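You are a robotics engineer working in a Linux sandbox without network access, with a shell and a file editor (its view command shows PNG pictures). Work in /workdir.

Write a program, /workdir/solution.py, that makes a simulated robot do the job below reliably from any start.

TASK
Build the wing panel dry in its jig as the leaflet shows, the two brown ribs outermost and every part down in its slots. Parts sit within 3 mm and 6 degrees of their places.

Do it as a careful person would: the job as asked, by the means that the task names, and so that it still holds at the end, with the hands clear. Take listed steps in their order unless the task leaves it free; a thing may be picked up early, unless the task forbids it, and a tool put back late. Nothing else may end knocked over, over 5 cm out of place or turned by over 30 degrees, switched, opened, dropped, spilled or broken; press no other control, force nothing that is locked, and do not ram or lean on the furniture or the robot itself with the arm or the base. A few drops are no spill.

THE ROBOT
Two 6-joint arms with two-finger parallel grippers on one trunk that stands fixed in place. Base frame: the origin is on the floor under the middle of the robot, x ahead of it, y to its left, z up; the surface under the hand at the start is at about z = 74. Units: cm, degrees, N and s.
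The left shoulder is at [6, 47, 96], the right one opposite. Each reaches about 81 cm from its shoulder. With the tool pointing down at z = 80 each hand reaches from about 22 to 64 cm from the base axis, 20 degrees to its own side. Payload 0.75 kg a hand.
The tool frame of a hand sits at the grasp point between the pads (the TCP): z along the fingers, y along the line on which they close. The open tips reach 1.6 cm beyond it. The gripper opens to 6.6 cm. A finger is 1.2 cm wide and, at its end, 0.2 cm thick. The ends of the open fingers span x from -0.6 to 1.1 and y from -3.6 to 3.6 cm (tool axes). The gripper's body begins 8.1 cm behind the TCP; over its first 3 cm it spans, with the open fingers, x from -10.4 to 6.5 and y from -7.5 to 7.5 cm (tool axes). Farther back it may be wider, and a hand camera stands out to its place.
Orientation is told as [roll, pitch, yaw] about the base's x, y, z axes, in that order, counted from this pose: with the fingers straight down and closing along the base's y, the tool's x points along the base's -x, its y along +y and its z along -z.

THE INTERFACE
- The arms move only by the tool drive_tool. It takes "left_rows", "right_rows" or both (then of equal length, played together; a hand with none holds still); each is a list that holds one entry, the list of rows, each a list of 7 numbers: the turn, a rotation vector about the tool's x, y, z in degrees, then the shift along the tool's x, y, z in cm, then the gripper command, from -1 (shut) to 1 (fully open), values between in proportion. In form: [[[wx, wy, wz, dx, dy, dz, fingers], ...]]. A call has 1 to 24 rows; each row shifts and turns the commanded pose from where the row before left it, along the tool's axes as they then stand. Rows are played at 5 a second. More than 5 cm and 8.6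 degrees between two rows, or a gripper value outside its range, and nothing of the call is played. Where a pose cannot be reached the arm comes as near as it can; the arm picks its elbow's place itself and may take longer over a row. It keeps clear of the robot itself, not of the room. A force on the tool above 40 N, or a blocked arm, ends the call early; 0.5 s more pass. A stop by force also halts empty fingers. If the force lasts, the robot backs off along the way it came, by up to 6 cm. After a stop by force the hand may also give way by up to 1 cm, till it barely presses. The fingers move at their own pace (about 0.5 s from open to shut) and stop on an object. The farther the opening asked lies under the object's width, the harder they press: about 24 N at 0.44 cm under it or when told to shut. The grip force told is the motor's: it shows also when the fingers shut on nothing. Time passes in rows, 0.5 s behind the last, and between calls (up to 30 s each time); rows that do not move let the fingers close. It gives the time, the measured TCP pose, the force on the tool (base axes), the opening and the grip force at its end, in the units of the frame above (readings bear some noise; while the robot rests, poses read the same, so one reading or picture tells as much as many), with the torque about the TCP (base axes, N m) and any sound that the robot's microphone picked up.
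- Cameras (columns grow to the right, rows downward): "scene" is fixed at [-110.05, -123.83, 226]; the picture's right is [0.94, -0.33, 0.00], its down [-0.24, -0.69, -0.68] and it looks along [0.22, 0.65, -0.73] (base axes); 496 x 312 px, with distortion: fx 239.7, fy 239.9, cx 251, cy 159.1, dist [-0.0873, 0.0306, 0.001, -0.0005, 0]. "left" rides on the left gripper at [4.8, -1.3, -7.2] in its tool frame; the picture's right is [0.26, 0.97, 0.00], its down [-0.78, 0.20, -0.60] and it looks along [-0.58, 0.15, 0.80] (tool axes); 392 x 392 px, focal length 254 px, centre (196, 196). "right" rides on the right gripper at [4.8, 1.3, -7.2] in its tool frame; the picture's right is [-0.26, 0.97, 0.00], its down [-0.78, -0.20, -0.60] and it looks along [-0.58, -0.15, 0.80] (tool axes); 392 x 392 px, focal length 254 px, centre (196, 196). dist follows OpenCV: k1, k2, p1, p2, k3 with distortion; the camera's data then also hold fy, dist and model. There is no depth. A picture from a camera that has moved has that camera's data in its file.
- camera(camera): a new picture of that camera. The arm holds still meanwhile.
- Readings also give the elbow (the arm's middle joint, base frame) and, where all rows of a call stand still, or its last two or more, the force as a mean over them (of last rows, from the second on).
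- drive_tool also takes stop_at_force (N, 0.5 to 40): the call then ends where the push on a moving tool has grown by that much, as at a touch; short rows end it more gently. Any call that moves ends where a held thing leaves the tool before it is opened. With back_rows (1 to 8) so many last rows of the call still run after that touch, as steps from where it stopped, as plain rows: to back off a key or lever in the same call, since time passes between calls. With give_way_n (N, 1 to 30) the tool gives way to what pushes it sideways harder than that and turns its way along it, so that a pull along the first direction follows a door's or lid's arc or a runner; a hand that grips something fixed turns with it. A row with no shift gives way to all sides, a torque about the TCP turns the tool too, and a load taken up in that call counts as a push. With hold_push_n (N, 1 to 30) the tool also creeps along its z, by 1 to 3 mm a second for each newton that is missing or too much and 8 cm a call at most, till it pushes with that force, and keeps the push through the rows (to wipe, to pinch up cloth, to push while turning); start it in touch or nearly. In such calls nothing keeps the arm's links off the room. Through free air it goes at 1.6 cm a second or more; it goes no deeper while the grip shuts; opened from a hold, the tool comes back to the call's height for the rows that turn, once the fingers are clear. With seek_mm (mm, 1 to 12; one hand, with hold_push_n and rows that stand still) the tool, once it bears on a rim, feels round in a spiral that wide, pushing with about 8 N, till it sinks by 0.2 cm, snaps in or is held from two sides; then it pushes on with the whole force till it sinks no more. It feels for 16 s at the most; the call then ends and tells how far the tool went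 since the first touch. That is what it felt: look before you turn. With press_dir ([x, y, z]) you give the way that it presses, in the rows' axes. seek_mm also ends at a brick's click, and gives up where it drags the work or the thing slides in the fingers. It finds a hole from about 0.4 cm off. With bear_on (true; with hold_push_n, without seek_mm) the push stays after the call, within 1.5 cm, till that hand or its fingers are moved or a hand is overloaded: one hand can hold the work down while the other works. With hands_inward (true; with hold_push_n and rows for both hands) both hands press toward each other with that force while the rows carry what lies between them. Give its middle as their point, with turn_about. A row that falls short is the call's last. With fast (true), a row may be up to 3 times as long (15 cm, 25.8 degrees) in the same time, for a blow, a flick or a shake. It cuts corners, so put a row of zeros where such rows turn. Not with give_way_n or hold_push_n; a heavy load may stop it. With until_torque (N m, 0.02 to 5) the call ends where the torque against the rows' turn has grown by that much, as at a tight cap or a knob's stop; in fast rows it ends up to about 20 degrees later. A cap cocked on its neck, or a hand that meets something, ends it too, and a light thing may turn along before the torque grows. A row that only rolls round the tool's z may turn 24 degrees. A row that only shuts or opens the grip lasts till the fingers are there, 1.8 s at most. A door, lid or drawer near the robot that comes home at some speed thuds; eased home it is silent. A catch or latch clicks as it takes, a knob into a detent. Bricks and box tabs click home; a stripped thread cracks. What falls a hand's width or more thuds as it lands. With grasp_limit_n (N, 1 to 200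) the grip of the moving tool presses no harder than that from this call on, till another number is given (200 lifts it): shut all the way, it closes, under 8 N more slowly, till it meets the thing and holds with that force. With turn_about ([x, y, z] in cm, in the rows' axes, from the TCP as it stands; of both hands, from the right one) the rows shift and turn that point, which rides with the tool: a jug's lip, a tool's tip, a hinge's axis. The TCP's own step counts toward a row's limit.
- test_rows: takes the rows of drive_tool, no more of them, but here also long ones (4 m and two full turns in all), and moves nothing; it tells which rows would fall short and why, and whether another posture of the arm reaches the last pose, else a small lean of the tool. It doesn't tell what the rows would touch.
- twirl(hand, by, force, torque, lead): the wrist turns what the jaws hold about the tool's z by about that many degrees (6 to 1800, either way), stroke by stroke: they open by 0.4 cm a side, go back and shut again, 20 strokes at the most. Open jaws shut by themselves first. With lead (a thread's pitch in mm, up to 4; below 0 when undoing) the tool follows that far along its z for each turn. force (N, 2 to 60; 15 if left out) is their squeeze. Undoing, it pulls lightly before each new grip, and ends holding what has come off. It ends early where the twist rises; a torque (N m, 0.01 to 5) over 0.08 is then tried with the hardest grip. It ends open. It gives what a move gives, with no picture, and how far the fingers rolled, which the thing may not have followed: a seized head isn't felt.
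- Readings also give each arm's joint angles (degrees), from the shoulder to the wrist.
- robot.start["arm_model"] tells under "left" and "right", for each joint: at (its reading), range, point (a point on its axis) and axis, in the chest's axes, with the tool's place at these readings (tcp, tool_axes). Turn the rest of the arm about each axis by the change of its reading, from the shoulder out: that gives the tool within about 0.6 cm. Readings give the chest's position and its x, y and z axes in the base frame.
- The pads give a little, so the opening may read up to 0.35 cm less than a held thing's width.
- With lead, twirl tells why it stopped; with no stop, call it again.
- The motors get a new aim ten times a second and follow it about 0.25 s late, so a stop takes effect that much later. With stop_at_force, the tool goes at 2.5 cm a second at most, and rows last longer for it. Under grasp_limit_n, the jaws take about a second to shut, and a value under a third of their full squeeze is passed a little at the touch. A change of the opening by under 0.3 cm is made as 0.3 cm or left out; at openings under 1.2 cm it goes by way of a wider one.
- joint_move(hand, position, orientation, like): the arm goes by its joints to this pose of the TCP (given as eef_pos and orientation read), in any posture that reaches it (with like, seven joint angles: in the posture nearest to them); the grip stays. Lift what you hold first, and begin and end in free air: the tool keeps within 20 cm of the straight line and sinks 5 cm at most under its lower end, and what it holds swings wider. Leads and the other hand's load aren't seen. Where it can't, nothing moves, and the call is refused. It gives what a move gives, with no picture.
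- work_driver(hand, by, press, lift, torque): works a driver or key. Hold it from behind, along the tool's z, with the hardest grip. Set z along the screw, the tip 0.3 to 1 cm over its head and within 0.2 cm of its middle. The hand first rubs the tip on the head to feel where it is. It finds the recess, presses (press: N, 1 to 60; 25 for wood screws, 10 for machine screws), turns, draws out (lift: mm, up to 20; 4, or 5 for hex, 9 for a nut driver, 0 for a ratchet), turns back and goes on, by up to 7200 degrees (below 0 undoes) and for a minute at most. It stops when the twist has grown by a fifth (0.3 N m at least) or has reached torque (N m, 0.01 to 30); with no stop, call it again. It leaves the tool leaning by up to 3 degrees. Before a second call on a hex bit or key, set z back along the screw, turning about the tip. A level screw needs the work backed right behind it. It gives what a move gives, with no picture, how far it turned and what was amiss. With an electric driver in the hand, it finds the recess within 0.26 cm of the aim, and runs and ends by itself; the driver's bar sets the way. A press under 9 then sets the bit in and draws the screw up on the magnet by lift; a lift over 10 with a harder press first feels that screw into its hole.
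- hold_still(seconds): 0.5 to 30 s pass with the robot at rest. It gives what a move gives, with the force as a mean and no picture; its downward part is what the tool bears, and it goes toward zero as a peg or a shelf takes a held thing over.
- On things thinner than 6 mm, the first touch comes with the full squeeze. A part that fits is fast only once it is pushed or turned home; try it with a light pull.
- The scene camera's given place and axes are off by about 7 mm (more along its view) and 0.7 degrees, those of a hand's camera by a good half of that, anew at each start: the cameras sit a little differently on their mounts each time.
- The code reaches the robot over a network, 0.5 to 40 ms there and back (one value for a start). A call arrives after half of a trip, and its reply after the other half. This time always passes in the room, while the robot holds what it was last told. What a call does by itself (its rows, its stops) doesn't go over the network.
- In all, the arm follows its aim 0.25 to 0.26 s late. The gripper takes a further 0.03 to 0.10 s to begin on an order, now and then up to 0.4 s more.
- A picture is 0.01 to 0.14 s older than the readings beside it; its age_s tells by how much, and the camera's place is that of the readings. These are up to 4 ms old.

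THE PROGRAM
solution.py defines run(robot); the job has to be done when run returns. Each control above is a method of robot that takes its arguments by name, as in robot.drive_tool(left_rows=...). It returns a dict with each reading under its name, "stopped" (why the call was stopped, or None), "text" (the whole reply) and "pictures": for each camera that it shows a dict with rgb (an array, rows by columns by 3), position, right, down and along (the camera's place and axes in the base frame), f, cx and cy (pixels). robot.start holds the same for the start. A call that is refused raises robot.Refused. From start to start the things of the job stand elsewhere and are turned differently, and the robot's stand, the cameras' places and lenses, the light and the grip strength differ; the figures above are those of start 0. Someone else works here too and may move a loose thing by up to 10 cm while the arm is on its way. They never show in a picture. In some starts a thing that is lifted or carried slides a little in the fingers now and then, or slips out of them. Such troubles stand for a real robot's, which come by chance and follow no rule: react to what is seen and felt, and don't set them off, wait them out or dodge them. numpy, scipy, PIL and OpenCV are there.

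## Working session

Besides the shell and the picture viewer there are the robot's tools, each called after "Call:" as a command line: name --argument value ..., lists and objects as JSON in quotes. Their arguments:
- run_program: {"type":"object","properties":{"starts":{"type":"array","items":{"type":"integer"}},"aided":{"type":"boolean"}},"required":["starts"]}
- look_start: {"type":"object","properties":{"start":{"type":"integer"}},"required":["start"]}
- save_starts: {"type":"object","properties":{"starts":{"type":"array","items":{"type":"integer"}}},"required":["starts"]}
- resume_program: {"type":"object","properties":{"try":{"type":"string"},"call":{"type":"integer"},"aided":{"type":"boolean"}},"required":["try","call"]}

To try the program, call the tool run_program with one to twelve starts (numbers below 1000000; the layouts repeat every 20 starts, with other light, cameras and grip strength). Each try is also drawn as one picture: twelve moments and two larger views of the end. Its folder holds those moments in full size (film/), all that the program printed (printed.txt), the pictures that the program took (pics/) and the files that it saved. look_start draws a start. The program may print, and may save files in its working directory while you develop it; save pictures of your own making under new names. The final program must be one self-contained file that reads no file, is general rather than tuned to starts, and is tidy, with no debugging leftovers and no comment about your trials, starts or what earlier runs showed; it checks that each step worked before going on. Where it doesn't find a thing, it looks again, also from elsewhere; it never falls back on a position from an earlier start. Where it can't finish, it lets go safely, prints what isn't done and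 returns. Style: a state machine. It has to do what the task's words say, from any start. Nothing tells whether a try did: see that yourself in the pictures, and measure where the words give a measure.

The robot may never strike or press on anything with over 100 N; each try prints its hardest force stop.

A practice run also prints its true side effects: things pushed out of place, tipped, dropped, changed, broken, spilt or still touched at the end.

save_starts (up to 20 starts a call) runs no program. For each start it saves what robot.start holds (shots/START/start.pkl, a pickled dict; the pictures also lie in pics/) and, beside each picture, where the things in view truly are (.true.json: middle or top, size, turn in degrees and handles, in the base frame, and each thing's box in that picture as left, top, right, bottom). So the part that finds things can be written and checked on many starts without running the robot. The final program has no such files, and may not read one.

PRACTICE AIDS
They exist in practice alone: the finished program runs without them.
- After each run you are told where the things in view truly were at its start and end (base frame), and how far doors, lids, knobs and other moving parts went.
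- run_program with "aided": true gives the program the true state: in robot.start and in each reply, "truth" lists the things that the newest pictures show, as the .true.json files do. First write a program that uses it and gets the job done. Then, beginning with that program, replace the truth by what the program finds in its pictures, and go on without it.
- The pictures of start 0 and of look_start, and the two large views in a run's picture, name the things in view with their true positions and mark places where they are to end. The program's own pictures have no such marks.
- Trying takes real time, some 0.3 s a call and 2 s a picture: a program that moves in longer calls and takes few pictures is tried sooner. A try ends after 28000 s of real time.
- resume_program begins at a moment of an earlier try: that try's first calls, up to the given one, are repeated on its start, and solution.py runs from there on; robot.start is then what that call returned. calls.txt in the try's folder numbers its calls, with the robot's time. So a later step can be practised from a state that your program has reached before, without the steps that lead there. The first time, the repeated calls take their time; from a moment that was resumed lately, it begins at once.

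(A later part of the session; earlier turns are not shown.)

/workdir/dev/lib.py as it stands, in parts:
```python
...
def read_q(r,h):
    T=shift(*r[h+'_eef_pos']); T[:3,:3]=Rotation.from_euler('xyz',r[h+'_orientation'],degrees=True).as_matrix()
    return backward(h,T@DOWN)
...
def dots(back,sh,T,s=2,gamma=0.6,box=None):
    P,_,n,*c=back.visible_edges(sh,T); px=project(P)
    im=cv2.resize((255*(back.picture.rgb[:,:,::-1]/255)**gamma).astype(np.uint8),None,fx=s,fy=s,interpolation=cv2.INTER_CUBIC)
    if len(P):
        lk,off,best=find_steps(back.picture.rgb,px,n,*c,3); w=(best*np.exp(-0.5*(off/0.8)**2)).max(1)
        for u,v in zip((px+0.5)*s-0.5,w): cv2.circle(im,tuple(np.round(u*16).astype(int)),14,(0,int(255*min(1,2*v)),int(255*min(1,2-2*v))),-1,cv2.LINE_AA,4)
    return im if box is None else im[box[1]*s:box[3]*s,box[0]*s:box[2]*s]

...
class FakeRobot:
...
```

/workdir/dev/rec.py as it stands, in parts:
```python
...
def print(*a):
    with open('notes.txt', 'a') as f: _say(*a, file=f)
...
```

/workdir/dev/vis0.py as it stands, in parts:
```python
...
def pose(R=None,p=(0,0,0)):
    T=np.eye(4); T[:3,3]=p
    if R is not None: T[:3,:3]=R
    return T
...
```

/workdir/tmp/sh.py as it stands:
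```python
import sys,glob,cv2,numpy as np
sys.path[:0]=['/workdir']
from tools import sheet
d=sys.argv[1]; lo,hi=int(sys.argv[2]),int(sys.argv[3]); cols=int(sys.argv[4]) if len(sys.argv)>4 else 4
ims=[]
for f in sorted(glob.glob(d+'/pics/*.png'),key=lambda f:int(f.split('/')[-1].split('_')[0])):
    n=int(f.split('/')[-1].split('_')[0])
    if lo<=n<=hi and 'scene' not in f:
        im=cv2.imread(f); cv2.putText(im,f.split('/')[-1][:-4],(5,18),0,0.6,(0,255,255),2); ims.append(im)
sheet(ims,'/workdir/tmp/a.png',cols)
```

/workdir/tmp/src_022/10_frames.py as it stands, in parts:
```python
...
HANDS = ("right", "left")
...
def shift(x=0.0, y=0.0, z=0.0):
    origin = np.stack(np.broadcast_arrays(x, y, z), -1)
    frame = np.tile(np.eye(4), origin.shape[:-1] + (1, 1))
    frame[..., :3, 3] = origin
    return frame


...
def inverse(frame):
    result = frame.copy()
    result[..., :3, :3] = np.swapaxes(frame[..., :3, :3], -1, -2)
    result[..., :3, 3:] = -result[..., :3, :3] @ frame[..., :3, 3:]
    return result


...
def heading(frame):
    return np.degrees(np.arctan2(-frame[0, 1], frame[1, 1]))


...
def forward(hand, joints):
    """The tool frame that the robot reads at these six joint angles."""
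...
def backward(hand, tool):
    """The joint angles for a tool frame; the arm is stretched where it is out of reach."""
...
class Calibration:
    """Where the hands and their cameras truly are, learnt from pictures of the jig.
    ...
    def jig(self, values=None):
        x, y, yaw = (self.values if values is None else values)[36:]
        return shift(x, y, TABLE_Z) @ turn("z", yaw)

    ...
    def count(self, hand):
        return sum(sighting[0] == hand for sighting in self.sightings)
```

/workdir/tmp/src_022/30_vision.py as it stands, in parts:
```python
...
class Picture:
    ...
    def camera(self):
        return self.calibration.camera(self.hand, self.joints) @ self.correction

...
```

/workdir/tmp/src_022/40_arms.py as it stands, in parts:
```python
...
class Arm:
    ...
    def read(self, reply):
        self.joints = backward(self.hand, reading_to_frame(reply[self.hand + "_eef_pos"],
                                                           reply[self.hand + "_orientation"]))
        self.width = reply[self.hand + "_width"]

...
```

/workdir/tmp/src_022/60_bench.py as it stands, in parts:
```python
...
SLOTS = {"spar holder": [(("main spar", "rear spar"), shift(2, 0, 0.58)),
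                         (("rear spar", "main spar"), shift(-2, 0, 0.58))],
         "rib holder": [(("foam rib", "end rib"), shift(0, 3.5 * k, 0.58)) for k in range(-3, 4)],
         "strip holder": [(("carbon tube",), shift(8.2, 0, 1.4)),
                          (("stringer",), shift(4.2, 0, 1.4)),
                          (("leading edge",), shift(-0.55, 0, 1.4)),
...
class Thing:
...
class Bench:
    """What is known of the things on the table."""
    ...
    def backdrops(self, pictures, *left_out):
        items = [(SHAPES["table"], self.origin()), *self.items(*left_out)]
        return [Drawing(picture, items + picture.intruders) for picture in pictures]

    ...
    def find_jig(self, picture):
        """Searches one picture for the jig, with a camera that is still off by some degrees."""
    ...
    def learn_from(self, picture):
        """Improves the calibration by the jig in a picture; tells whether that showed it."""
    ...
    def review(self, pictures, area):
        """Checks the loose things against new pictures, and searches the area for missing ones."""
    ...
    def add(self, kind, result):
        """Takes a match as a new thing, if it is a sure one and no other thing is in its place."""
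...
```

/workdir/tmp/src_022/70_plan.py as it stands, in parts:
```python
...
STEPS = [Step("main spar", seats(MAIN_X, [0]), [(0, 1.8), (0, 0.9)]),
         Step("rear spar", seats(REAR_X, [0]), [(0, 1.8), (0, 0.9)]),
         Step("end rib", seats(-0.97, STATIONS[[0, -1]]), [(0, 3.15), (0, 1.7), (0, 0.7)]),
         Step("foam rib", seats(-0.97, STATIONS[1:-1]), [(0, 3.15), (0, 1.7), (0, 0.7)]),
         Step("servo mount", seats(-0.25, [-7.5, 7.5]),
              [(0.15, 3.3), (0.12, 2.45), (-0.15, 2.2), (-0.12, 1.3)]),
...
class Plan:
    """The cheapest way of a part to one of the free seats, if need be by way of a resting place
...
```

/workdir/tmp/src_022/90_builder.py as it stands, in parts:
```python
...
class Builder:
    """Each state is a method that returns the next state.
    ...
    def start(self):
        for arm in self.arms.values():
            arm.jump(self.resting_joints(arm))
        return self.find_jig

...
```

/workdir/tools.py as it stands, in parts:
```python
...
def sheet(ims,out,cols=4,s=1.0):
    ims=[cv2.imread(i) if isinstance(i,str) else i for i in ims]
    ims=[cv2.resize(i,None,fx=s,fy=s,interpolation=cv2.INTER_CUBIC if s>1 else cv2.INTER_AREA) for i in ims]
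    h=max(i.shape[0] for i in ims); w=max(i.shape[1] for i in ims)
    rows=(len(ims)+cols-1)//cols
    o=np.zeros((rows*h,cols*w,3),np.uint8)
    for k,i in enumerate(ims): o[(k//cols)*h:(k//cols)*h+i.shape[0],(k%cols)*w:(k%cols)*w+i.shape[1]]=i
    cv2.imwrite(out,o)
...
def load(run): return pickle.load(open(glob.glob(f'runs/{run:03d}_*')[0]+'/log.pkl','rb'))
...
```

View /workdir/tmp/a.png

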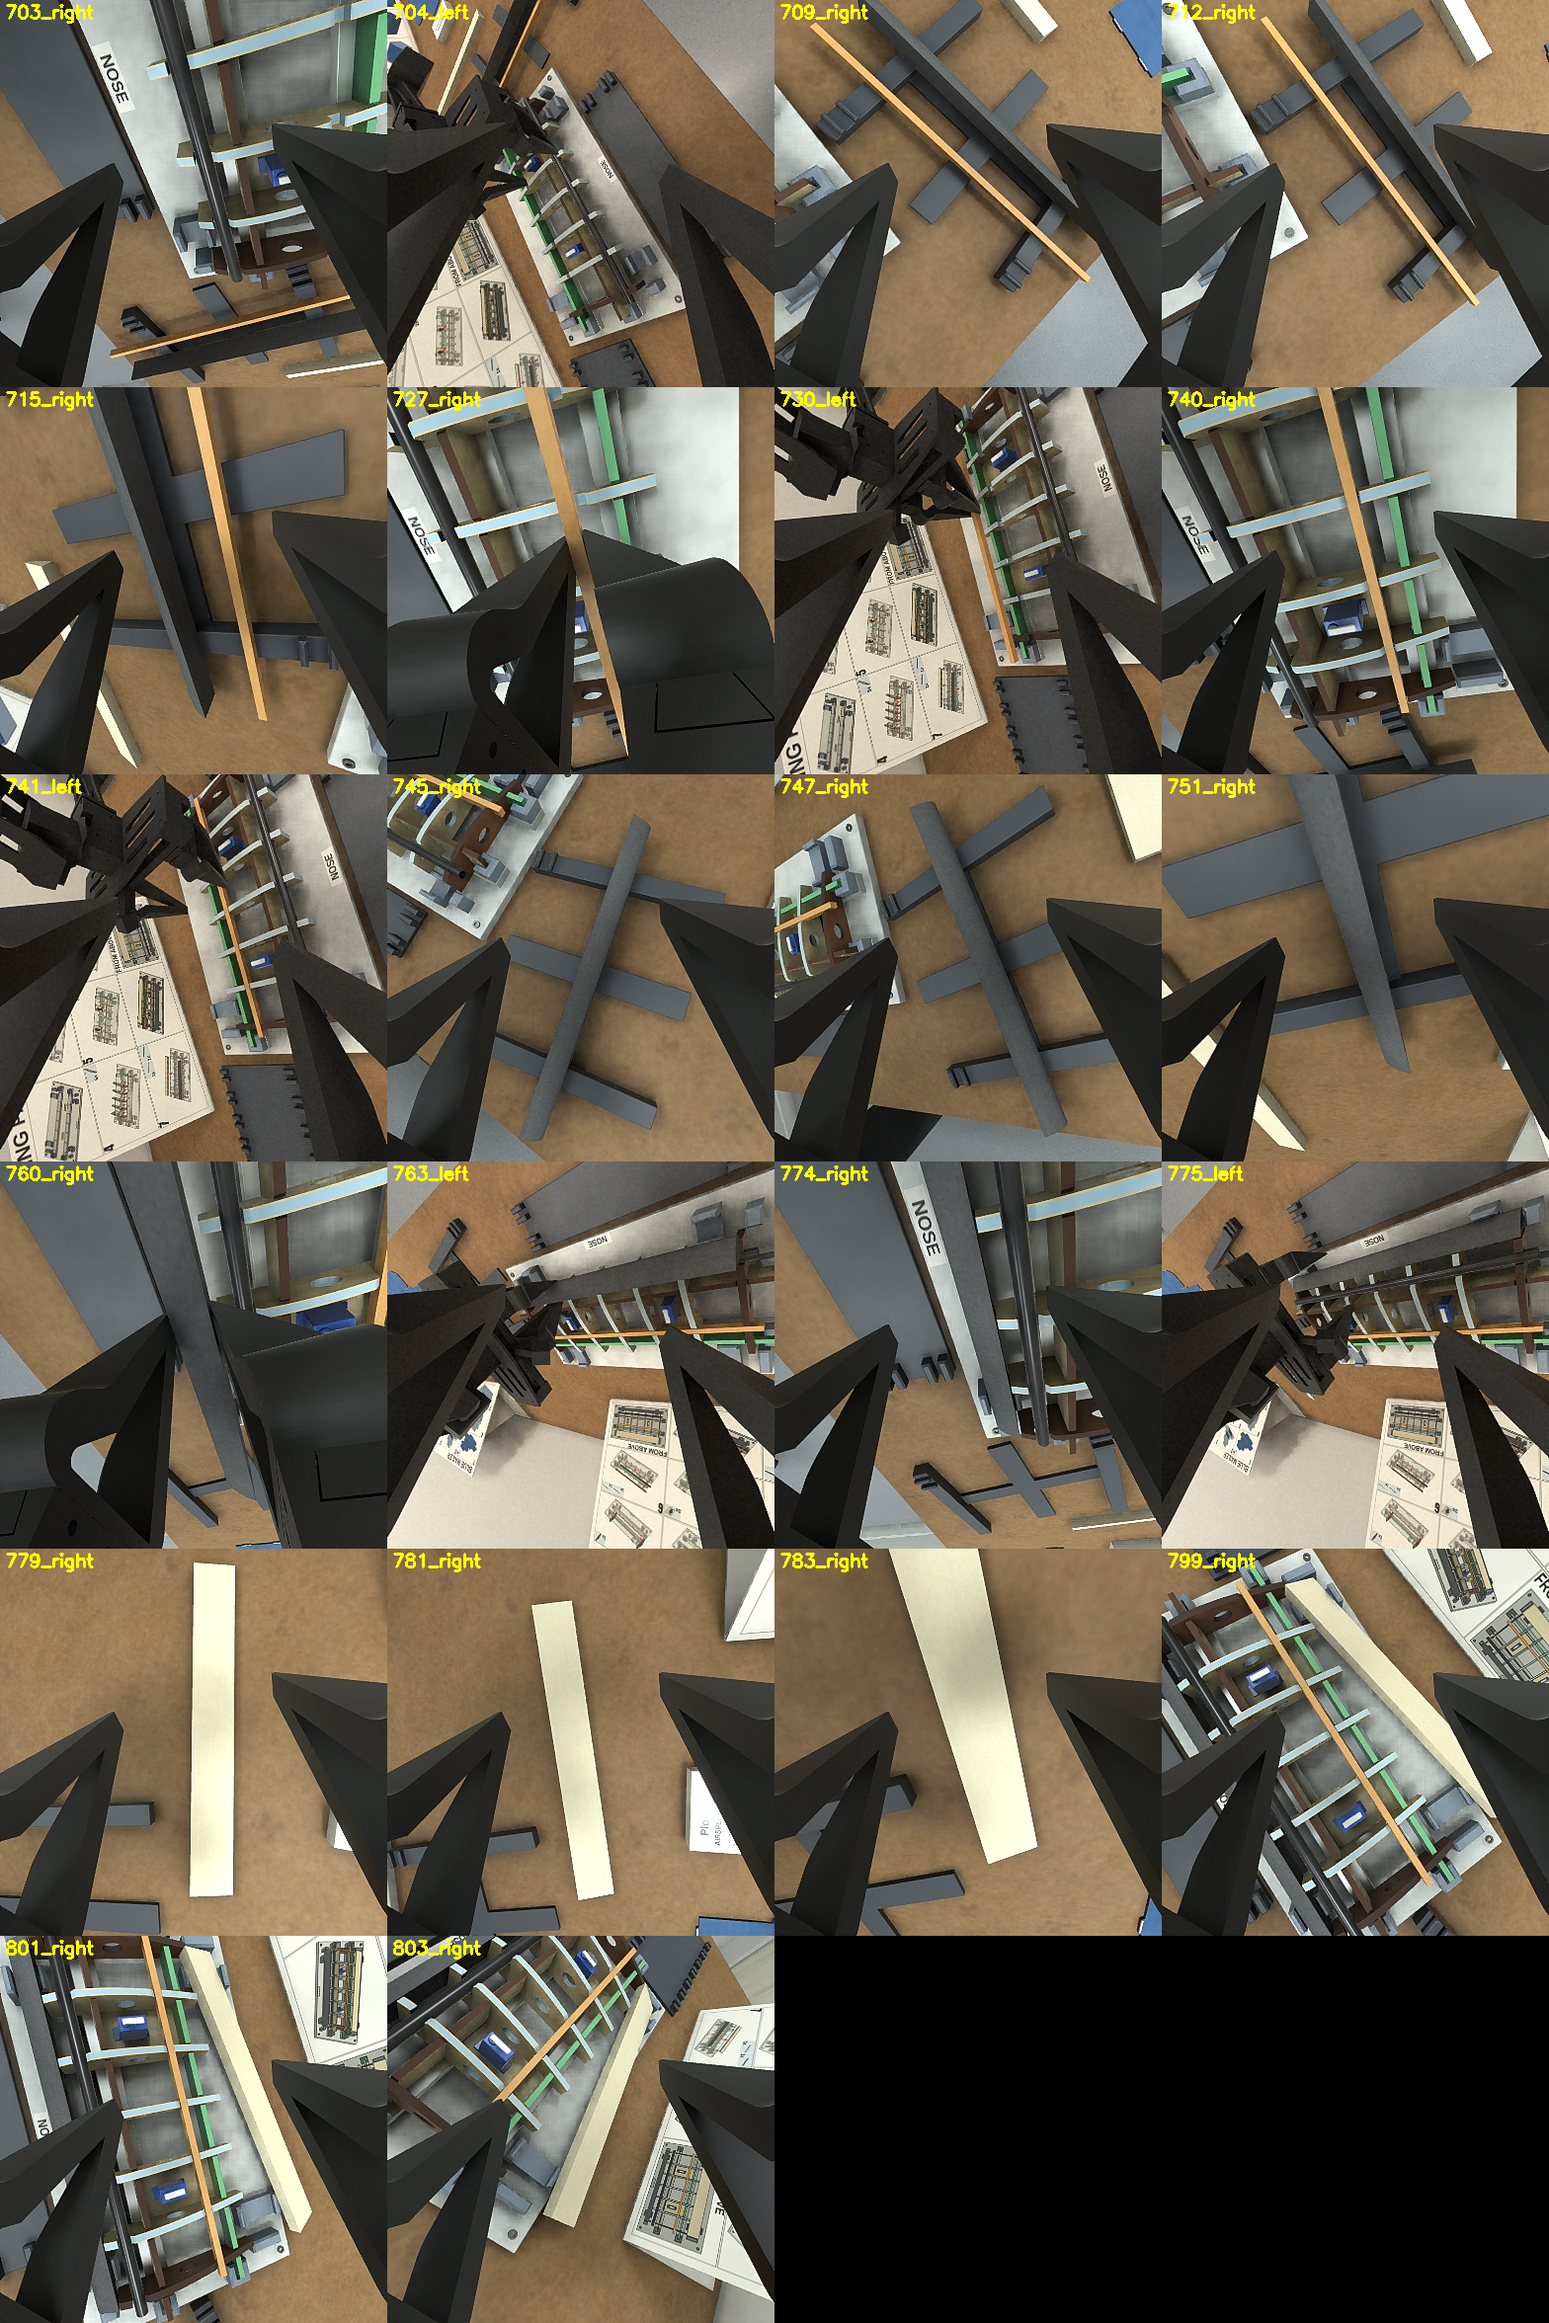

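```bash
cd /workdir && cat > solution.py <<'EOF'
def run(robot):
    s = robot.start
    print(s.get("text", "")[:1500])
    print("stopped", s.get("stopped"))
    for c in ("right", "scene"):
        r = robot.camera(camera=c)
        print([t for t in r.get("truth", []) if "trailing" in t["name"]])
EOF
cat runs/022_start126/pics/799_right.json; echo; cat dev/resume.py | head -40
```

```text
{"position": [50.02, -20.2, 100.39], "right": [0.8471, -0.5055, 0.164], "down": [-0.4995, -0.8627, -0.0787], "along": [0.1813, -0.0153, -0.9833], "f": 254.4, "cx": 196.0, "cy": 196.0, "age_s": 0.026}


def resume(b, rec, run, start, state, n):
    d = f'/workdir/runs/{run:03d}_start{start}/'; E = _pickle.load(open(d + 'end.pkl', 'rb'))
    s = [s for s in _pickle.load(open(d + 'snaps.pkl', 'rb')) if s['n'] == n and s['state'] == state][0]
    cal = b.calibration; cal.values = s['values']; cal.sightings = E['sightings']; cal.expected = E['expected']; cal.covariance = E['covariance']
    b.bench.bare = E['bare'].astype(np.float32)
    same = lambda seat: None if seat is None else [x for st in STEPS for x in st.seats if np.allclose(x, seat)][0]
    for kind, pose, seat, ex in s['things']:
        t = Thing(kind, pose); t.examined = ex; t.seat = same(seat); b.bench.things.append(t)
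    for h, a in b.arms.items(): a.trim, a.command, a.opening = s['arms'][h]; a.in_step = True
    b.step = next((st for st in STEPS if b.free_seats(st)), None)
    b.bench.fallen = s['fallen']; b.areas = s['areas']; b.seat = same(s['seat']); b.target = s['target']; b.plan = True
    if s['index'] is not None: b.thing = b.bench.things[s['index']]
    if s['hand']: b.grip = Grip(b.arms[s['hand']], s['grasp'], s['width'])
    if s['grasp'] is not None: b.held = True; b.plan = Plan(b.thing, b.free_seats(b.step), list(b.arms.values()), b.bench, 0)
```

Call:
resume_program --try "022_start126" --call 735 --aided true

```text
start 126: the program ran to its end; ended at 1411 s after 2 calls; force stops 0; side effects: wing tail is still touched; picture: runs/023_start126/film.png
truly, at the start (base frame, cm): main spar middle [38.3, -15.7, 76.0], turned -90.0 degrees; rear spar middle [29.5, -17.7, 74.9], turned 89.0 degrees; end rib middle [57.3, 17.9, 76.1], turned -88.0 degrees; foam core rib middle [57.0, 24.9, 76.1], turned -88.0 degrees; foam core rib middle [57.2, 21.4, 76.1], turned -88.0 degrees; foam core rib middle [57.5, 14.4, 76.1], turned -88.0 degrees; foam core rib middle [57.6, 10.9, 76.1], turned -88.0 degrees; foam core rib middle [57.9, 3.9, 76.1], turned -88.0 degrees; end rib middle [57.7, 7.4, 76.1], turned -88.0 degrees; servo mount middle [35.8, 11.3, 75.5], turned -159.0 degrees; servo mount middle [42.5, 23.6, 75.5], turned -140.0 degrees; carbon tube middle [41.2, -42.3, 75.9], turned 11.0 degrees; spruce stringer middle [42.0, -46.2, 75.8], turned 11.0 degrees; leading edge strip middle [42.9, -50.8, 76.5], turned 11.0 degrees; trailing edge strip middle [63.5, -62.7, 74.6], turned -173.0 degrees; spar holder middle [36.3, -15.7, 74.8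], turned -90.0 degrees
truly, at the end (base frame, cm): main spar middle [47.2, -18.5, 77.6], turned -90.0 degrees; rear spar middle [54.7, -18.5, 77.1], turned -90.0 degrees; end rib middle [50.3, -3.5, 77.7], turned -90.0 degrees; foam core rib middle [50.3, -18.5, 77.7], turned -90.0 degrees; foam core rib middle [50.3, -28.5, 77.7], turned -90.0 degrees; foam core rib middle [50.3, -23.5, 77.7], turned -90.0 degrees; foam core rib middle [50.3, -13.5, 77.7], turned -90.0 degrees; foam core rib middle [50.3, -8.5, 77.7], turned -90.0 degrees; end rib middle [50.3, -33.5, 77.7], turned -90.0 degrees; servo mount middle [51.0, -11.0, 77.7], turned -90.0 degrees; servo mount middle [51.0, -26.0, 77.7], turned -90.0 degrees; carbon tube middle [45.2, -18.5, 78.4], turned -90.0 degrees; spruce stringer middle [52.8, -18.5, 78.2], turned -90.0 degrees; leading edge strip middle [42.6, -18.5, 77.3], turned -90.0 degrees; trailing edge strip middle [51.2, -22.9, 96.0], turned -93.0 degrees; spar holder middle [36.2, -15.8, 74.8], turned -90.0 degrees
clock: 1410.5
left_eef_pos: [34.31, 55.31, 102.24]
left_orientation: [-3.0, -0.2, -0.6]
left_wrist_force: [1.4, -0.5, -0.9]
left_torque: [-0.03, -0.01, 0.07]
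left_width: 6.6
left_finger_force: 0.0
left_joint angles: [-18.3, -11.1, 0.0, 109.5, 2.9, 82.5, -19.4]
left_elbow: [6.09, 47.01, 126.6]
right_eef_pos: [51.04, -26.22, 96.86]
right_orientation: [0.4, 9.9, -91.3]
right_wrist_force: [-6.9, -2.5, -1.6]
right_torque: [-0.08, 0.02, -0.06]
right_width: 3.65
right_finger_force: 24.5
right_joint angles: [21.2, 25.6, 0.0, 72.0, 9.2, 78.4, 110.9]
right_elbow: [23.09, -40.4, 120.5]
right joints allow a turn about the tool's z of: [60.0, -280.0]
chest position: [-0.0, -0.01, 96.0]
chest axes: [[1.0, 0.0, 0.0], [0.0, 1.0, 0.0], [0.0, 0.0, 1.0]]
stopped None
[{'name': 'trailing edge strip', 'centre': [51.2, -22.9, 96.0], 'size': [30.6, 3.8, 1.3], 'yaw': -93.0, 'tilt': 0, 'foot_top_z': [95.3, 96.8]}]
[{'name': 'trailing edge strip', 'centre': [51.2, -22.9, 96.0], 'size': [30.6, 3.8, 1.3], 'yaw': -93.0, 'tilt': 0, 'foot_top_z': [95.3, 96.8]}]
```

Call:
resume_program --try "022_start126" --call 736 --aided true

```text
start 126: the program ran to its end; ended at 1413 s after 2 calls; force stops 0; side effects: wing tail is still touched; picture: runs/024_start126/film.png
truly, at the start (base frame, cm): main spar middle [38.3, -15.7, 76.0], turned -90.0 degrees; rear spar middle [29.5, -17.7, 74.9], turned 89.0 degrees; end rib middle [57.3, 17.9, 76.1], turned -88.0 degrees; foam core rib middle [57.0, 24.9, 76.1], turned -88.0 degrees; foam core rib middle [57.2, 21.4, 76.1], turned -88.0 degrees; foam core rib middle [57.5, 14.4, 76.1], turned -88.0 degrees; foam core rib middle [57.6, 10.9, 76.1], turned -88.0 degrees; foam core rib middle [57.9, 3.9, 76.1], turned -88.0 degrees; end rib middle [57.7, 7.4, 76.1], turned -88.0 degrees; servo mount middle [35.8, 11.3, 75.5], turned -159.0 degrees; servo mount middle [42.5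, 23.6, 75.5], turned -140.0 degrees; carbon tube middle [41.2, -42.3, 75.9], turned 11.0 degrees; spruce stringer middle [42.0, -46.2, 75.8], turned 11.0 degrees; leading edge strip middle [42.9, -50.8, 76.5], turned 11.0 degrees; trailing edge strip middle [63.5, -62.7, 74.6], turned -173.0 degrees; spar holder middle [36.3, -15.7, 74.8], turned -90.0 degrees
truly, at the end (base frame, cm): main spar middle [47.2, -18.5, 77.6], turned -90.0 degrees; rear spar middle [54.7, -18.5, 77.1], turned -90.0 degrees; end rib middle [50.3, -3.5, 77.7], turned -90.0 degrees; foam core rib middle [50.3, -18.5, 77.7], turned -90.0 degrees; foam core rib middle [50.3, -28.5, 77.7], turned -90.0 degrees; foam core rib middle [50.3, -23.5, 77.7], turned -90.0 degrees; foam core rib middle [50.3, -13.5, 77.7], turned -90.0 degrees; foam core rib middle [50.3, -8.5, 77.7], turned -90.0 degrees; end rib middle [50.3, -33.5, 77.7], turned -90.0 degrees; servo mount middle [51.0, -26.0, 77.7], turned -90.0 degrees; carbon tube middle [45.2, -18.5, 78.4], turned -90.0 degrees; spruce stringer middle [52.8, -18.5, 78.2], turned -90.0 degrees; leading edge strip middle [42.6, -18.5, 77.3], turned -90.0 degrees; trailing edge strip middle [58.8, -18.5, 81.7], turned -90.0 degrees; wing panel leaflet middle [80.4, -9.1, 87.3], turned -84.0 degrees; spar holder middle [36.2, -15.8, 74.8], turned -90.0 degrees
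clock: 1412.6
left_eef_pos: [34.3, 55.31, 102.24]
left_orientation: [-3.0, -0.2, -0.6]
left_wrist_force: [1.3, -0.5, -0.9]
left_torque: [-0.03, -0.01, 0.07]
left_width: 6.6
left_finger_force: 0.0
left_joint angles: [-18.3, -11.1, 0.0, 109.5, 2.9, 82.5, -19.4]
left_elbow: [6.09, 47.01, 126.6]
right_eef_pos: [58.8, -21.78, 82.57]
right_orientation: [0.2, 9.8, -88.3]
right_wrist_force: [-10.2, -3.9, 0.4]
right_torque: [-0.06, -0.01, 0.05]
right_width: 3.65
right_finger_force: 24.5
right_joint angles: [22.4, 54.3, 0.0, 48.1, 9.5, 74.1, 108.4]
right_elbow: [31.69, -36.4, 108.7]
right joints allow a turn about the tool's z of: [60.0, -280.0]
chest position: [-0.0, -0.01, 96.0]
chest axes: [[1.0, 0.0, 0.0], [0.0, 1.0, 0.0], [0.0, 0.0, 1.0]]
stopped None
[{'name': 'trailing edge strip', 'centre': [58.8, -18.5, 81.7], 'size': [30.6, 3.8, 1.3], 'yaw': -90.0, 'tilt': 0, 'foot_top_z': [81.0, 82.4]}]
[{'name': 'trailing edge strip', 'centre': [58.8, -18.5, 81.7], 'size': [30.6, 3.8, 1.3], 'yaw': -90.0, 'tilt': 0, 'foot_top_z': [81.0, 82.4]}]
```

```bash
cd /workdir && ./mk final && python3 tmp/sh.py runs/024_start126 0 2000 2; ls runs/024_start126/pics runs/023_start126/pics
```

```text
2449 solution.py
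runs/023_start126/pics:
794_right.json
794_right.png
795_scene.json
795_scene.png

runs/024_start126/pics:
795_right.json
795_right.png
796_scene.json
796_scene.png
```

Call:
save_starts --starts '[124,126]'

```text
shots/124: start.pkl, pics/000_scene.true.json, pics/000_right.true.json, pics/000_left.true.json
shots/126: start.pkl, pics/000_scene.true.json, pics/000_right.true.json, pics/000_left.true.json
```

```bash
cd /workdir && grep -n "joint_move" runs/022_start*/calls.txt | grep -v ":[12] " ; awk '{t=$2; if (t-p>20) print $1,$2,t-p; p=t}' runs/022_start124/calls.txt | tr '\n' ';'
```

```text
runs/022_start124/calls.txt:124:124 273.5 s joint_move
runs/022_start126/calls.txt:740:740 1417.5 s joint_move
65 189.2 34.5;137 331.1 35.3;144 376.6 35.4;344 792.2 34.9;353 827.1 21;367 882.5 34.5;375 914.4 20.1;386 966.3 34.9;394 999.8 23.3;406 1043.8 27.8;420 1102.3 34.5;428 1135.4 22.5;1104 2316.2 21.9;
```

```bash
cd /workdir && cat > dev/offline.py <<'EOF'
exec(open('/workdir/dev/lib.py').read())
def cam_frame(d):
    T=shift(*d['position']); T[:3,:3]=Rotation.from_matrix(np.array([d['right'],d['down'],d['along']]).T).as_matrix(); return T
def load_pics(run,start):
    S=pickle.load(open(f'/workdir/shots/{start}/start.pkl','rb')); cal=Calibration()
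    mount={h:inverse(forward(h,read_q(S,h)))@cam_frame(S['pictures'][h]) for h in HANDS}
    P=[]
    for f in sorted(glob.glob(f'/workdir/runs/{run:03d}_start{start}/pics/*.json'),key=lambda f:int(f.split('/')[-1].split('_')[0])):
        n,h=f.split('/')[-1][:-5].split('_')
        if int(n)==0 or h=='scene': continue
        q=backward(h,cam_frame(json.load(open(f)))@inverse(mount[h]))
        p=Picture(cv2.imread(f[:-4]+'png')[:,:,::-1],h,q,6.6,cal); p.n=int(n); P.append(p)
    b=Bench(cal); i=0
    while not b.find_jig(P[i]): i+=1
    i+=1
    while cal.count('left')<7: b.learn_from(P[i]); i+=1
    return S,b,P,i
EOF
cat > tmp/t1.py <<'EOF'
exec(open('/workdir/dev/offline.py').read())
S,b,P,i=load_pics(22,126)
print(b.calibration.values[36:], [p.n for p in P[i:i+12]])
J=b.calibration.jig()
pics=P[i:i+8]
b.review(pics,b.area())
b.things=[t for t in b.things if t.kind in SLOTS]
print([(t.kind,t.middle) for t in b.things])
for st in STEPS[:-1]:
    for s in st.seats: t=Thing(st.kind,J@s); t.seat=s; b.things.append(t)
pickle.dump((S,b,P),open('/workdir/tmp/c126.pkl','wb'))
b.fallen.add('trailing edge')
Q=[p for p in P if 799<=p.n<=803]
area=np.clip(np.array([58.8,-18.5])+[[-13],[13]],*b.area())
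b.review(Q,area)
t=b.things[-1]; print(t.kind,t.middle,t.pose[:3,:3],heading(t.pose))
B=Builder(FakeRobot(S)); 
for a in B.arms.values(): a.calibration=b.calibration
pl=Plan(t,STEPS[-1].seats,list(B.arms.values()),b,0); print(pl.cost)
sheet([dots(x,t.shape,t.pose,2) for x in b.backdrops(Q,t)],'/workdir/tmp/a.png',3)
pickle.dump(t.pose,open('/workdir/tmp/te126.pkl','wb'))
EOF
time python3 tmp/t1.py
```

```text
[ 51.46 -17.87   0.39] [59, 62, 64, 67, 69, 73, 75, 78, 83, 86, 88, 101]
[('spar holder', array([ 36.51, -15.23,  74.8 ])), ('rib holder', array([57.62, 15.09, 74.65])), ('strip holder', array([ 43.31, -49.81,  74.93]))]
trailing edge [ 61.25 -18.1   77.14] [[ 0.96 -0.19  0.2 ]
 [ 0.19  0.98  0.04]
 [-0.2   0.    0.98]] 10.87825980867095
inf
real	1m59.291s
user	2m12.890s
sys	0m3.806s
```

View /workdir/tmp/a.png

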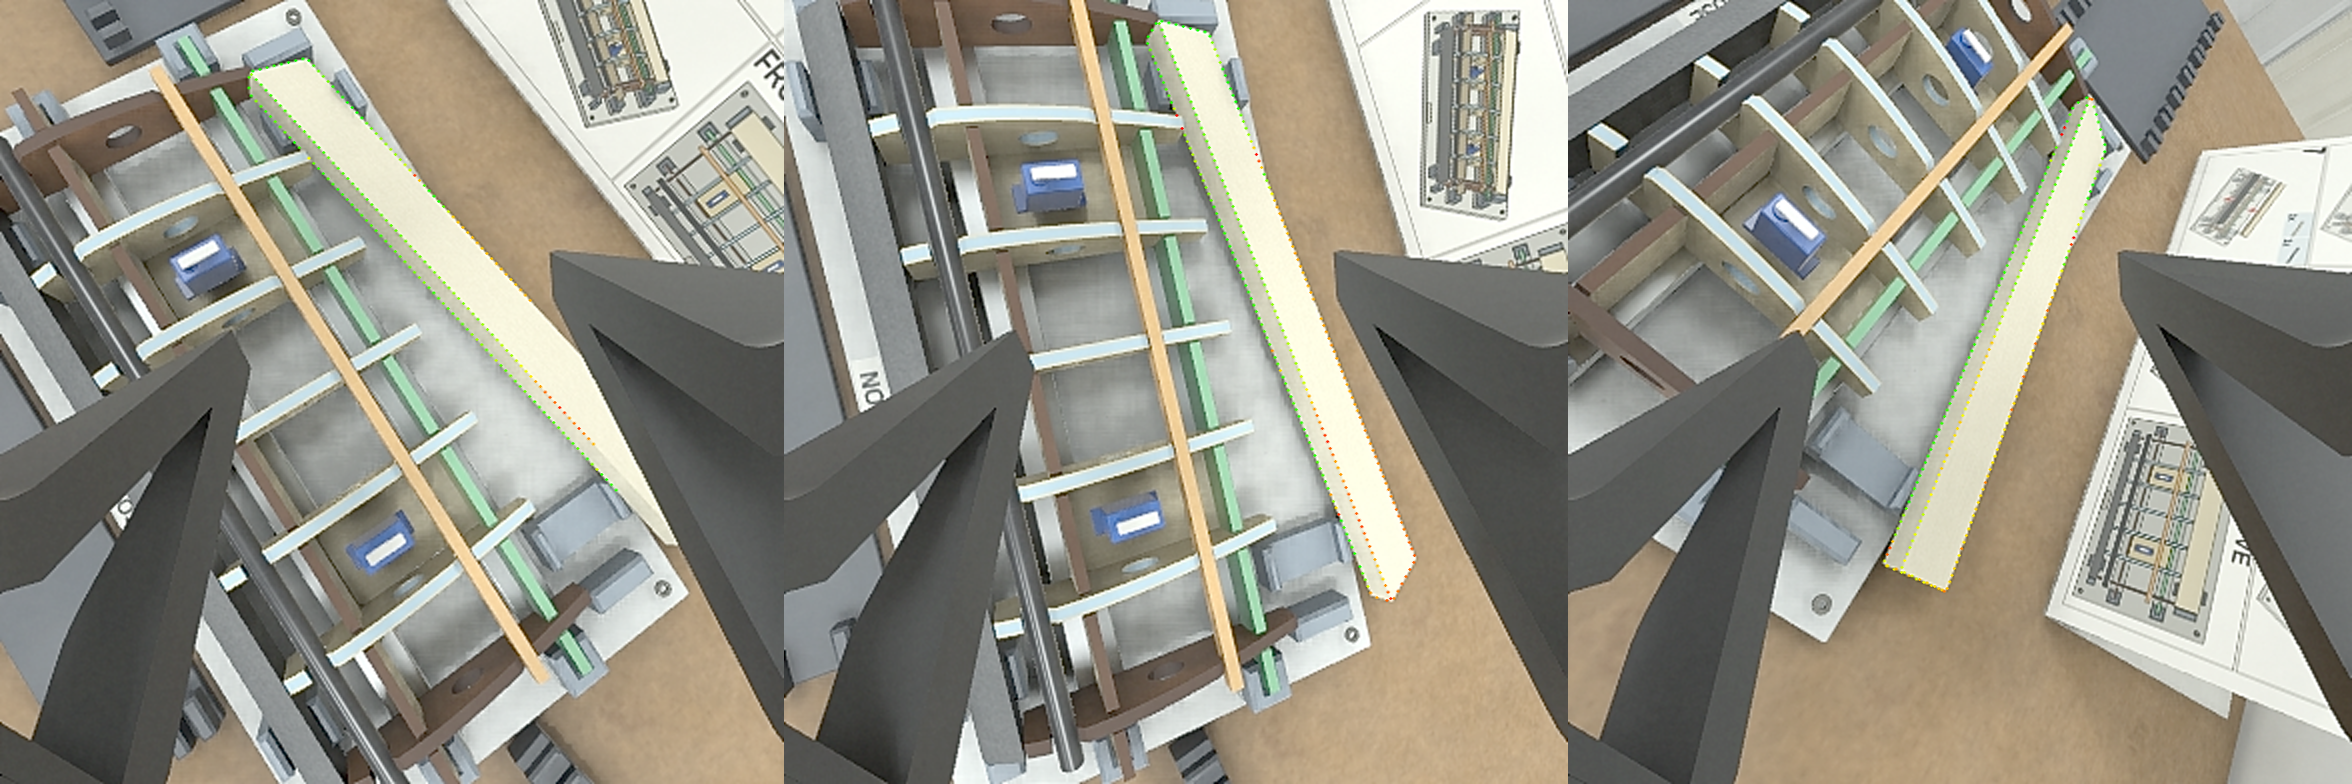

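```bash
cd /workdir && sed -n 105,150p runs/022_start124/calls.txt | awk '{printf "%s %s %s | ", $1,$2,$4} NR%8==0{print ""}'; python3 tmp/sh.py runs/022_start124 108 200 5; ls runs/022_start124/pics | grep png | sort -n | tr '\n' ' ' | sed 's/.png//g; s/right/r/g; s/left/l/g'
```

```text
105 247.0 drive_tool | 106 247.8 drive_tool | 107 250.5 drive_tool | 108 250.6 camera | 109 252.9 drive_tool | 110 252.9 camera | 111 258.8 drive_tool | 112 258.9 camera | 
113 259.8 drive_tool | 114 261.1 drive_tool | 115 262.3 drive_tool | 116 264.2 drive_tool | 117 264.9 drive_tool | 118 265.7 drive_tool | 119 266.8 drive_tool | 120 269.1 drive_tool | 
121 269.8 drive_tool | 122 270.9 drive_tool | 123 272.7 drive_tool | 124 273.5 joint_move | 125 275.6 drive_tool | 126 275.6 camera | 127 277.9 drive_tool | 128 278.0 camera | 
129 281.7 drive_tool | 130 281.7 camera | 131 287.1 drive_tool | 132 288.4 drive_tool | 133 293.7 drive_tool | 134 293.7 camera | 135 295.8 drive_tool | 136 295.8 camera | 
137 331.1 drive_tool | 138 336.7 drive_tool | 139 336.7 camera | 140 338.8 drive_tool | 141 338.9 camera | 142 341.2 drive_tool | 143 341.2 camera | 144 376.6 drive_tool | 
145 379.7 drive_tool | 146 379.7 camera | 147 380.8 drive_tool | 148 381.9 drive_tool | 149 383.4 drive_tool | 150 385.2 drive_tool | 000_l 000_r 000_scene 005_r 009_r 012_r 014_r 018_r 024_r 028_r 032_l 036_l 040_l 042_l 046_l 050_l 052_l 057_r 060_r 062_r 065_r 069_r 074_l 076_l 080_l 082_l 087_r 089_r 092_r 107_r 110_l 126_r 127_l 131_r 133_r 136_r 151_r 153_r 155_r 160_l 162_l 166_r 168_r 170_r 174_r 186_r 189_l 204_r 205_l 209_l 222_l 225_r 255_r 256_l 260_l 273_l 283_l 289_r 291_r 293_r 295_r 299_l 301_l 306_r 308_r 310_r 312_r 315_l 317_l 322_r 324_r 326_r 328_r 331_l 333_l 338_r 340_r 342_r 344_r 348_l 350_l 355_r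 357_r 359_r 361_r 365_l 367_l 371_r 373_r 375_r 379_l 381_l 383_l 389_r 391_r 393_r 395_r 397_r 399_r 401_r 406_l 408_l 413_r 415_r 417_r 419_r 421_r 423_r 427_l 429_l 433_r 435_r 437_r 440_r 442_r 444_r 448_l 450_l 453_r 455_r 458_r 461_l 463_l 465_l 469_r 472_r 474_r 476_r 485_r 488_l 508_r 509_l 513_l 523_l 525_r 539_r 540_l 544_l 554_l 557_r 582_r 583_l 588_l 590_l 592_l 594_l 607_l 610_r 643_l 645_r 660_r 661_l 665_l 677_l 688_l 693_r 702_r 705_l 718_r 719_l 723_l 734_l 745_l 750_r 762_r 765_l 777_r 778_l 783_l 795_l 808_l 814_r 823_r 826_l 840_r 841_l 845_l 857_l 860_r 876_r 877_l 882_l 892_l 901_l 906_r 918_r 921_l 937_r 938_l 942_r 944_r 947_r 956_r 959_l 971_r 972_l 976_r 978_r 980_r 992_r 995_l 1010_r 1011_l 1015_r 1018_r 1021_r 1030_r 1033_l 1046_r 1047_l 1052_r 1054_r 1058_r 1070_r 1073_l 1088_r 1089_l 1093_r 1095_r 1097_r 1113_r 1115_r 1117_r 1131_r 1133_r 1135_r 1148_r 1150_r 1152_r 1154_r 1156_r 1161_l 1163_l 
```

View /workdir/tmp/a.png

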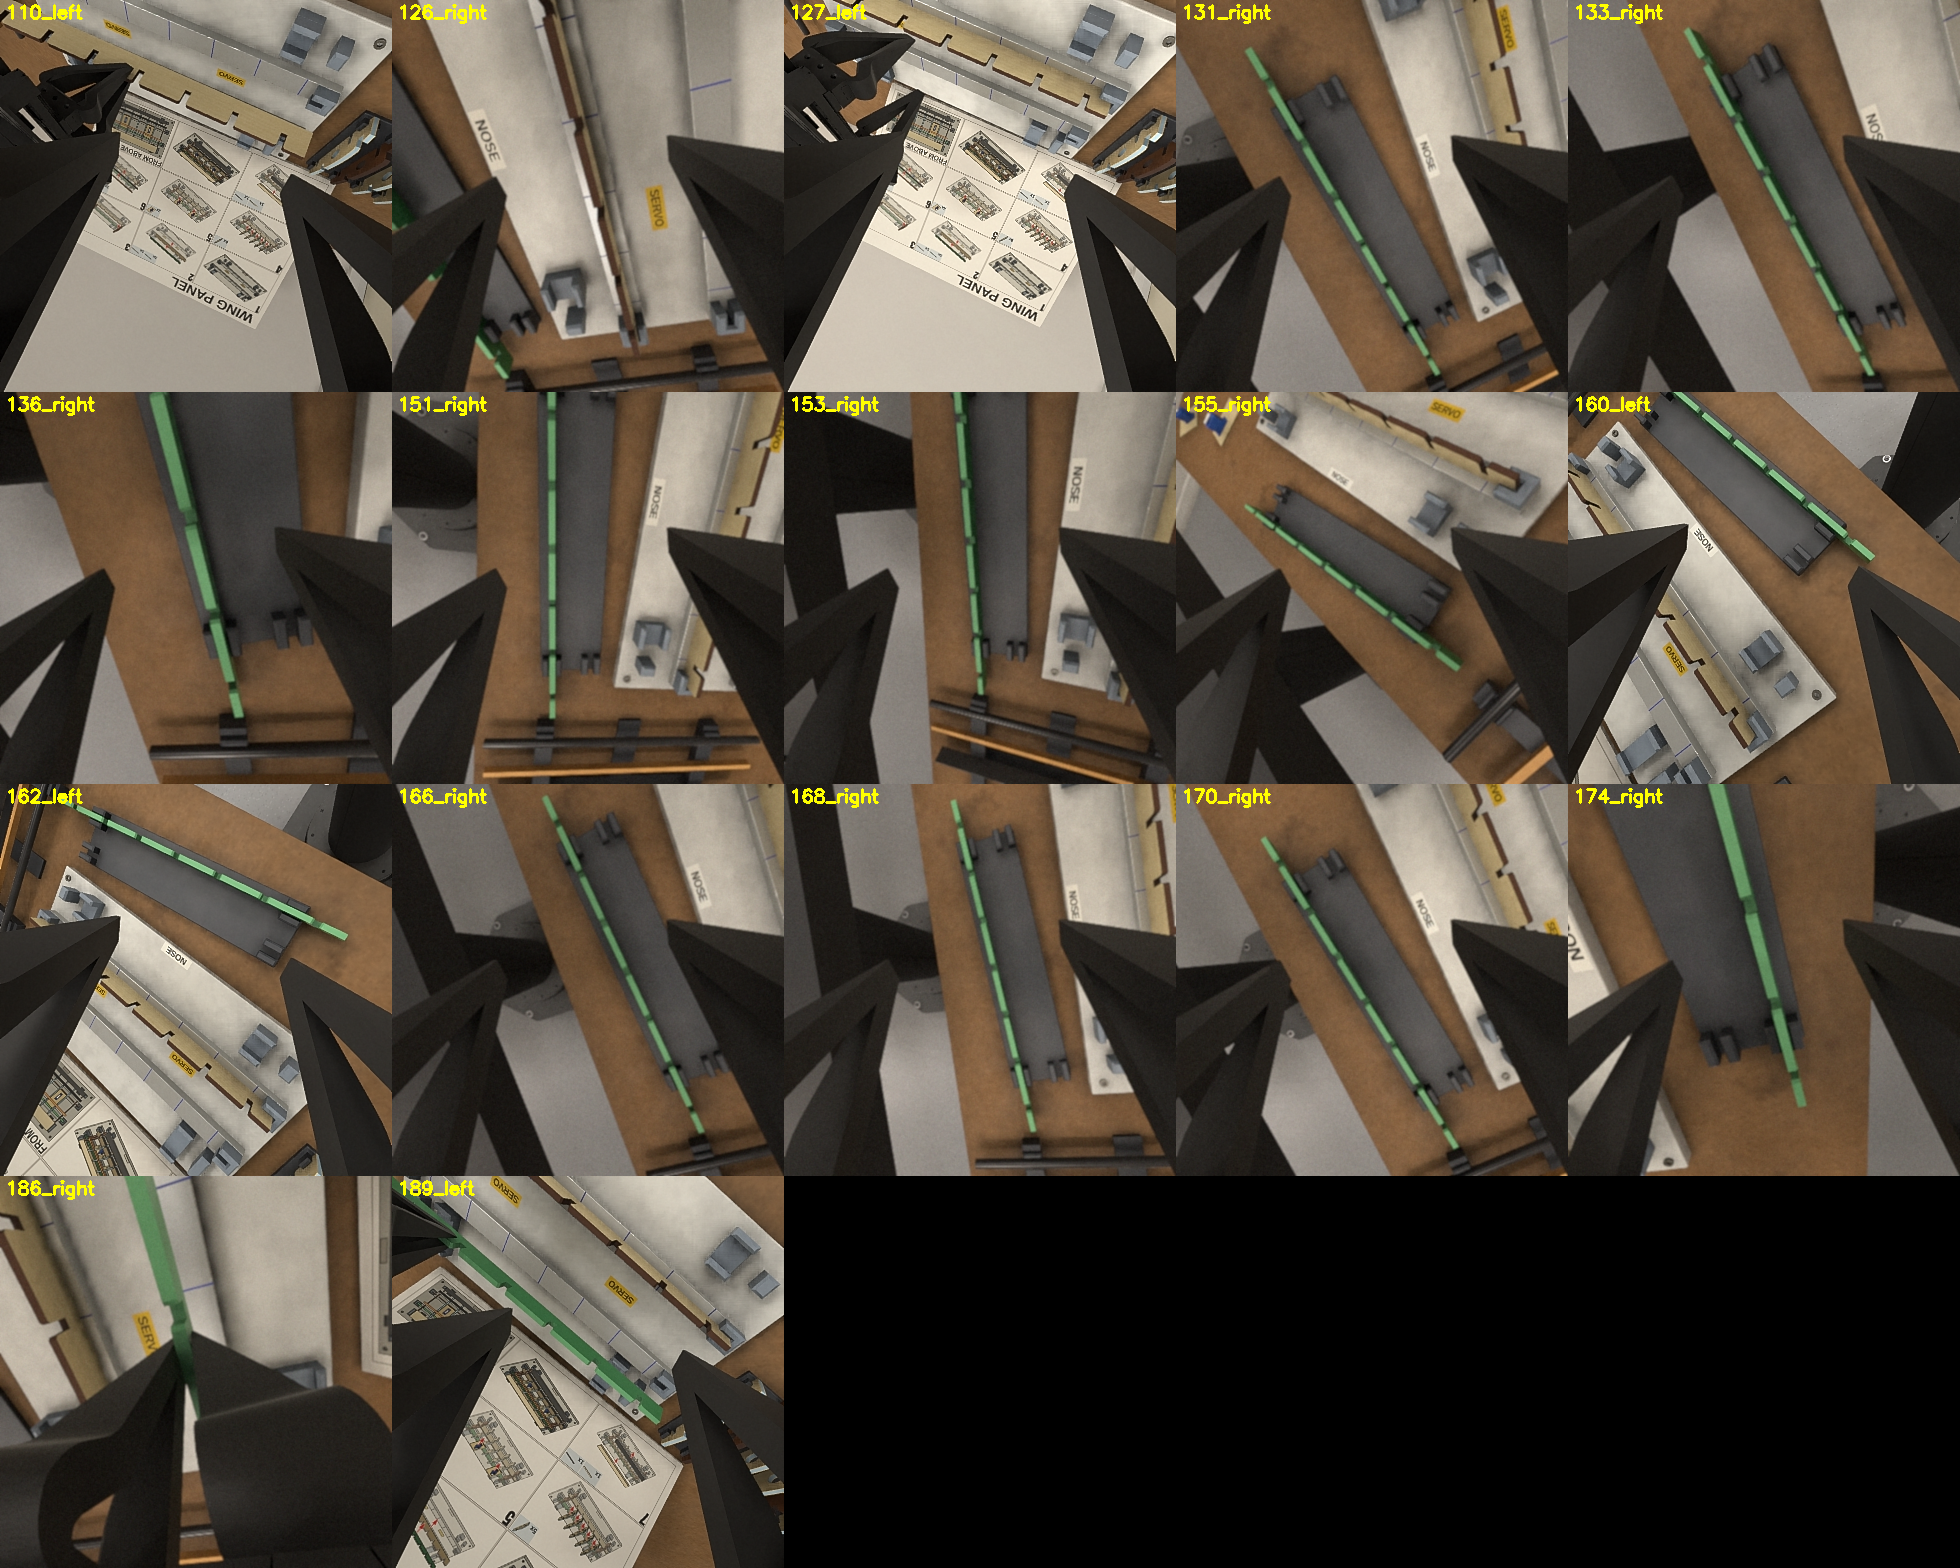

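```bash
cd /workdir && python3 tmp/sh.py runs/022_start124 255 385 7 && python3 -c "
import cv2; im=cv2.imread('/workdir/tmp/a.png'); cv2.imwrite('/workdir/tmp/a.png',cv2.resize(im,None,fx=0.72,fy=0.72,interpolation=cv2.INTER_AREA))"
```

```text
(no output)
```

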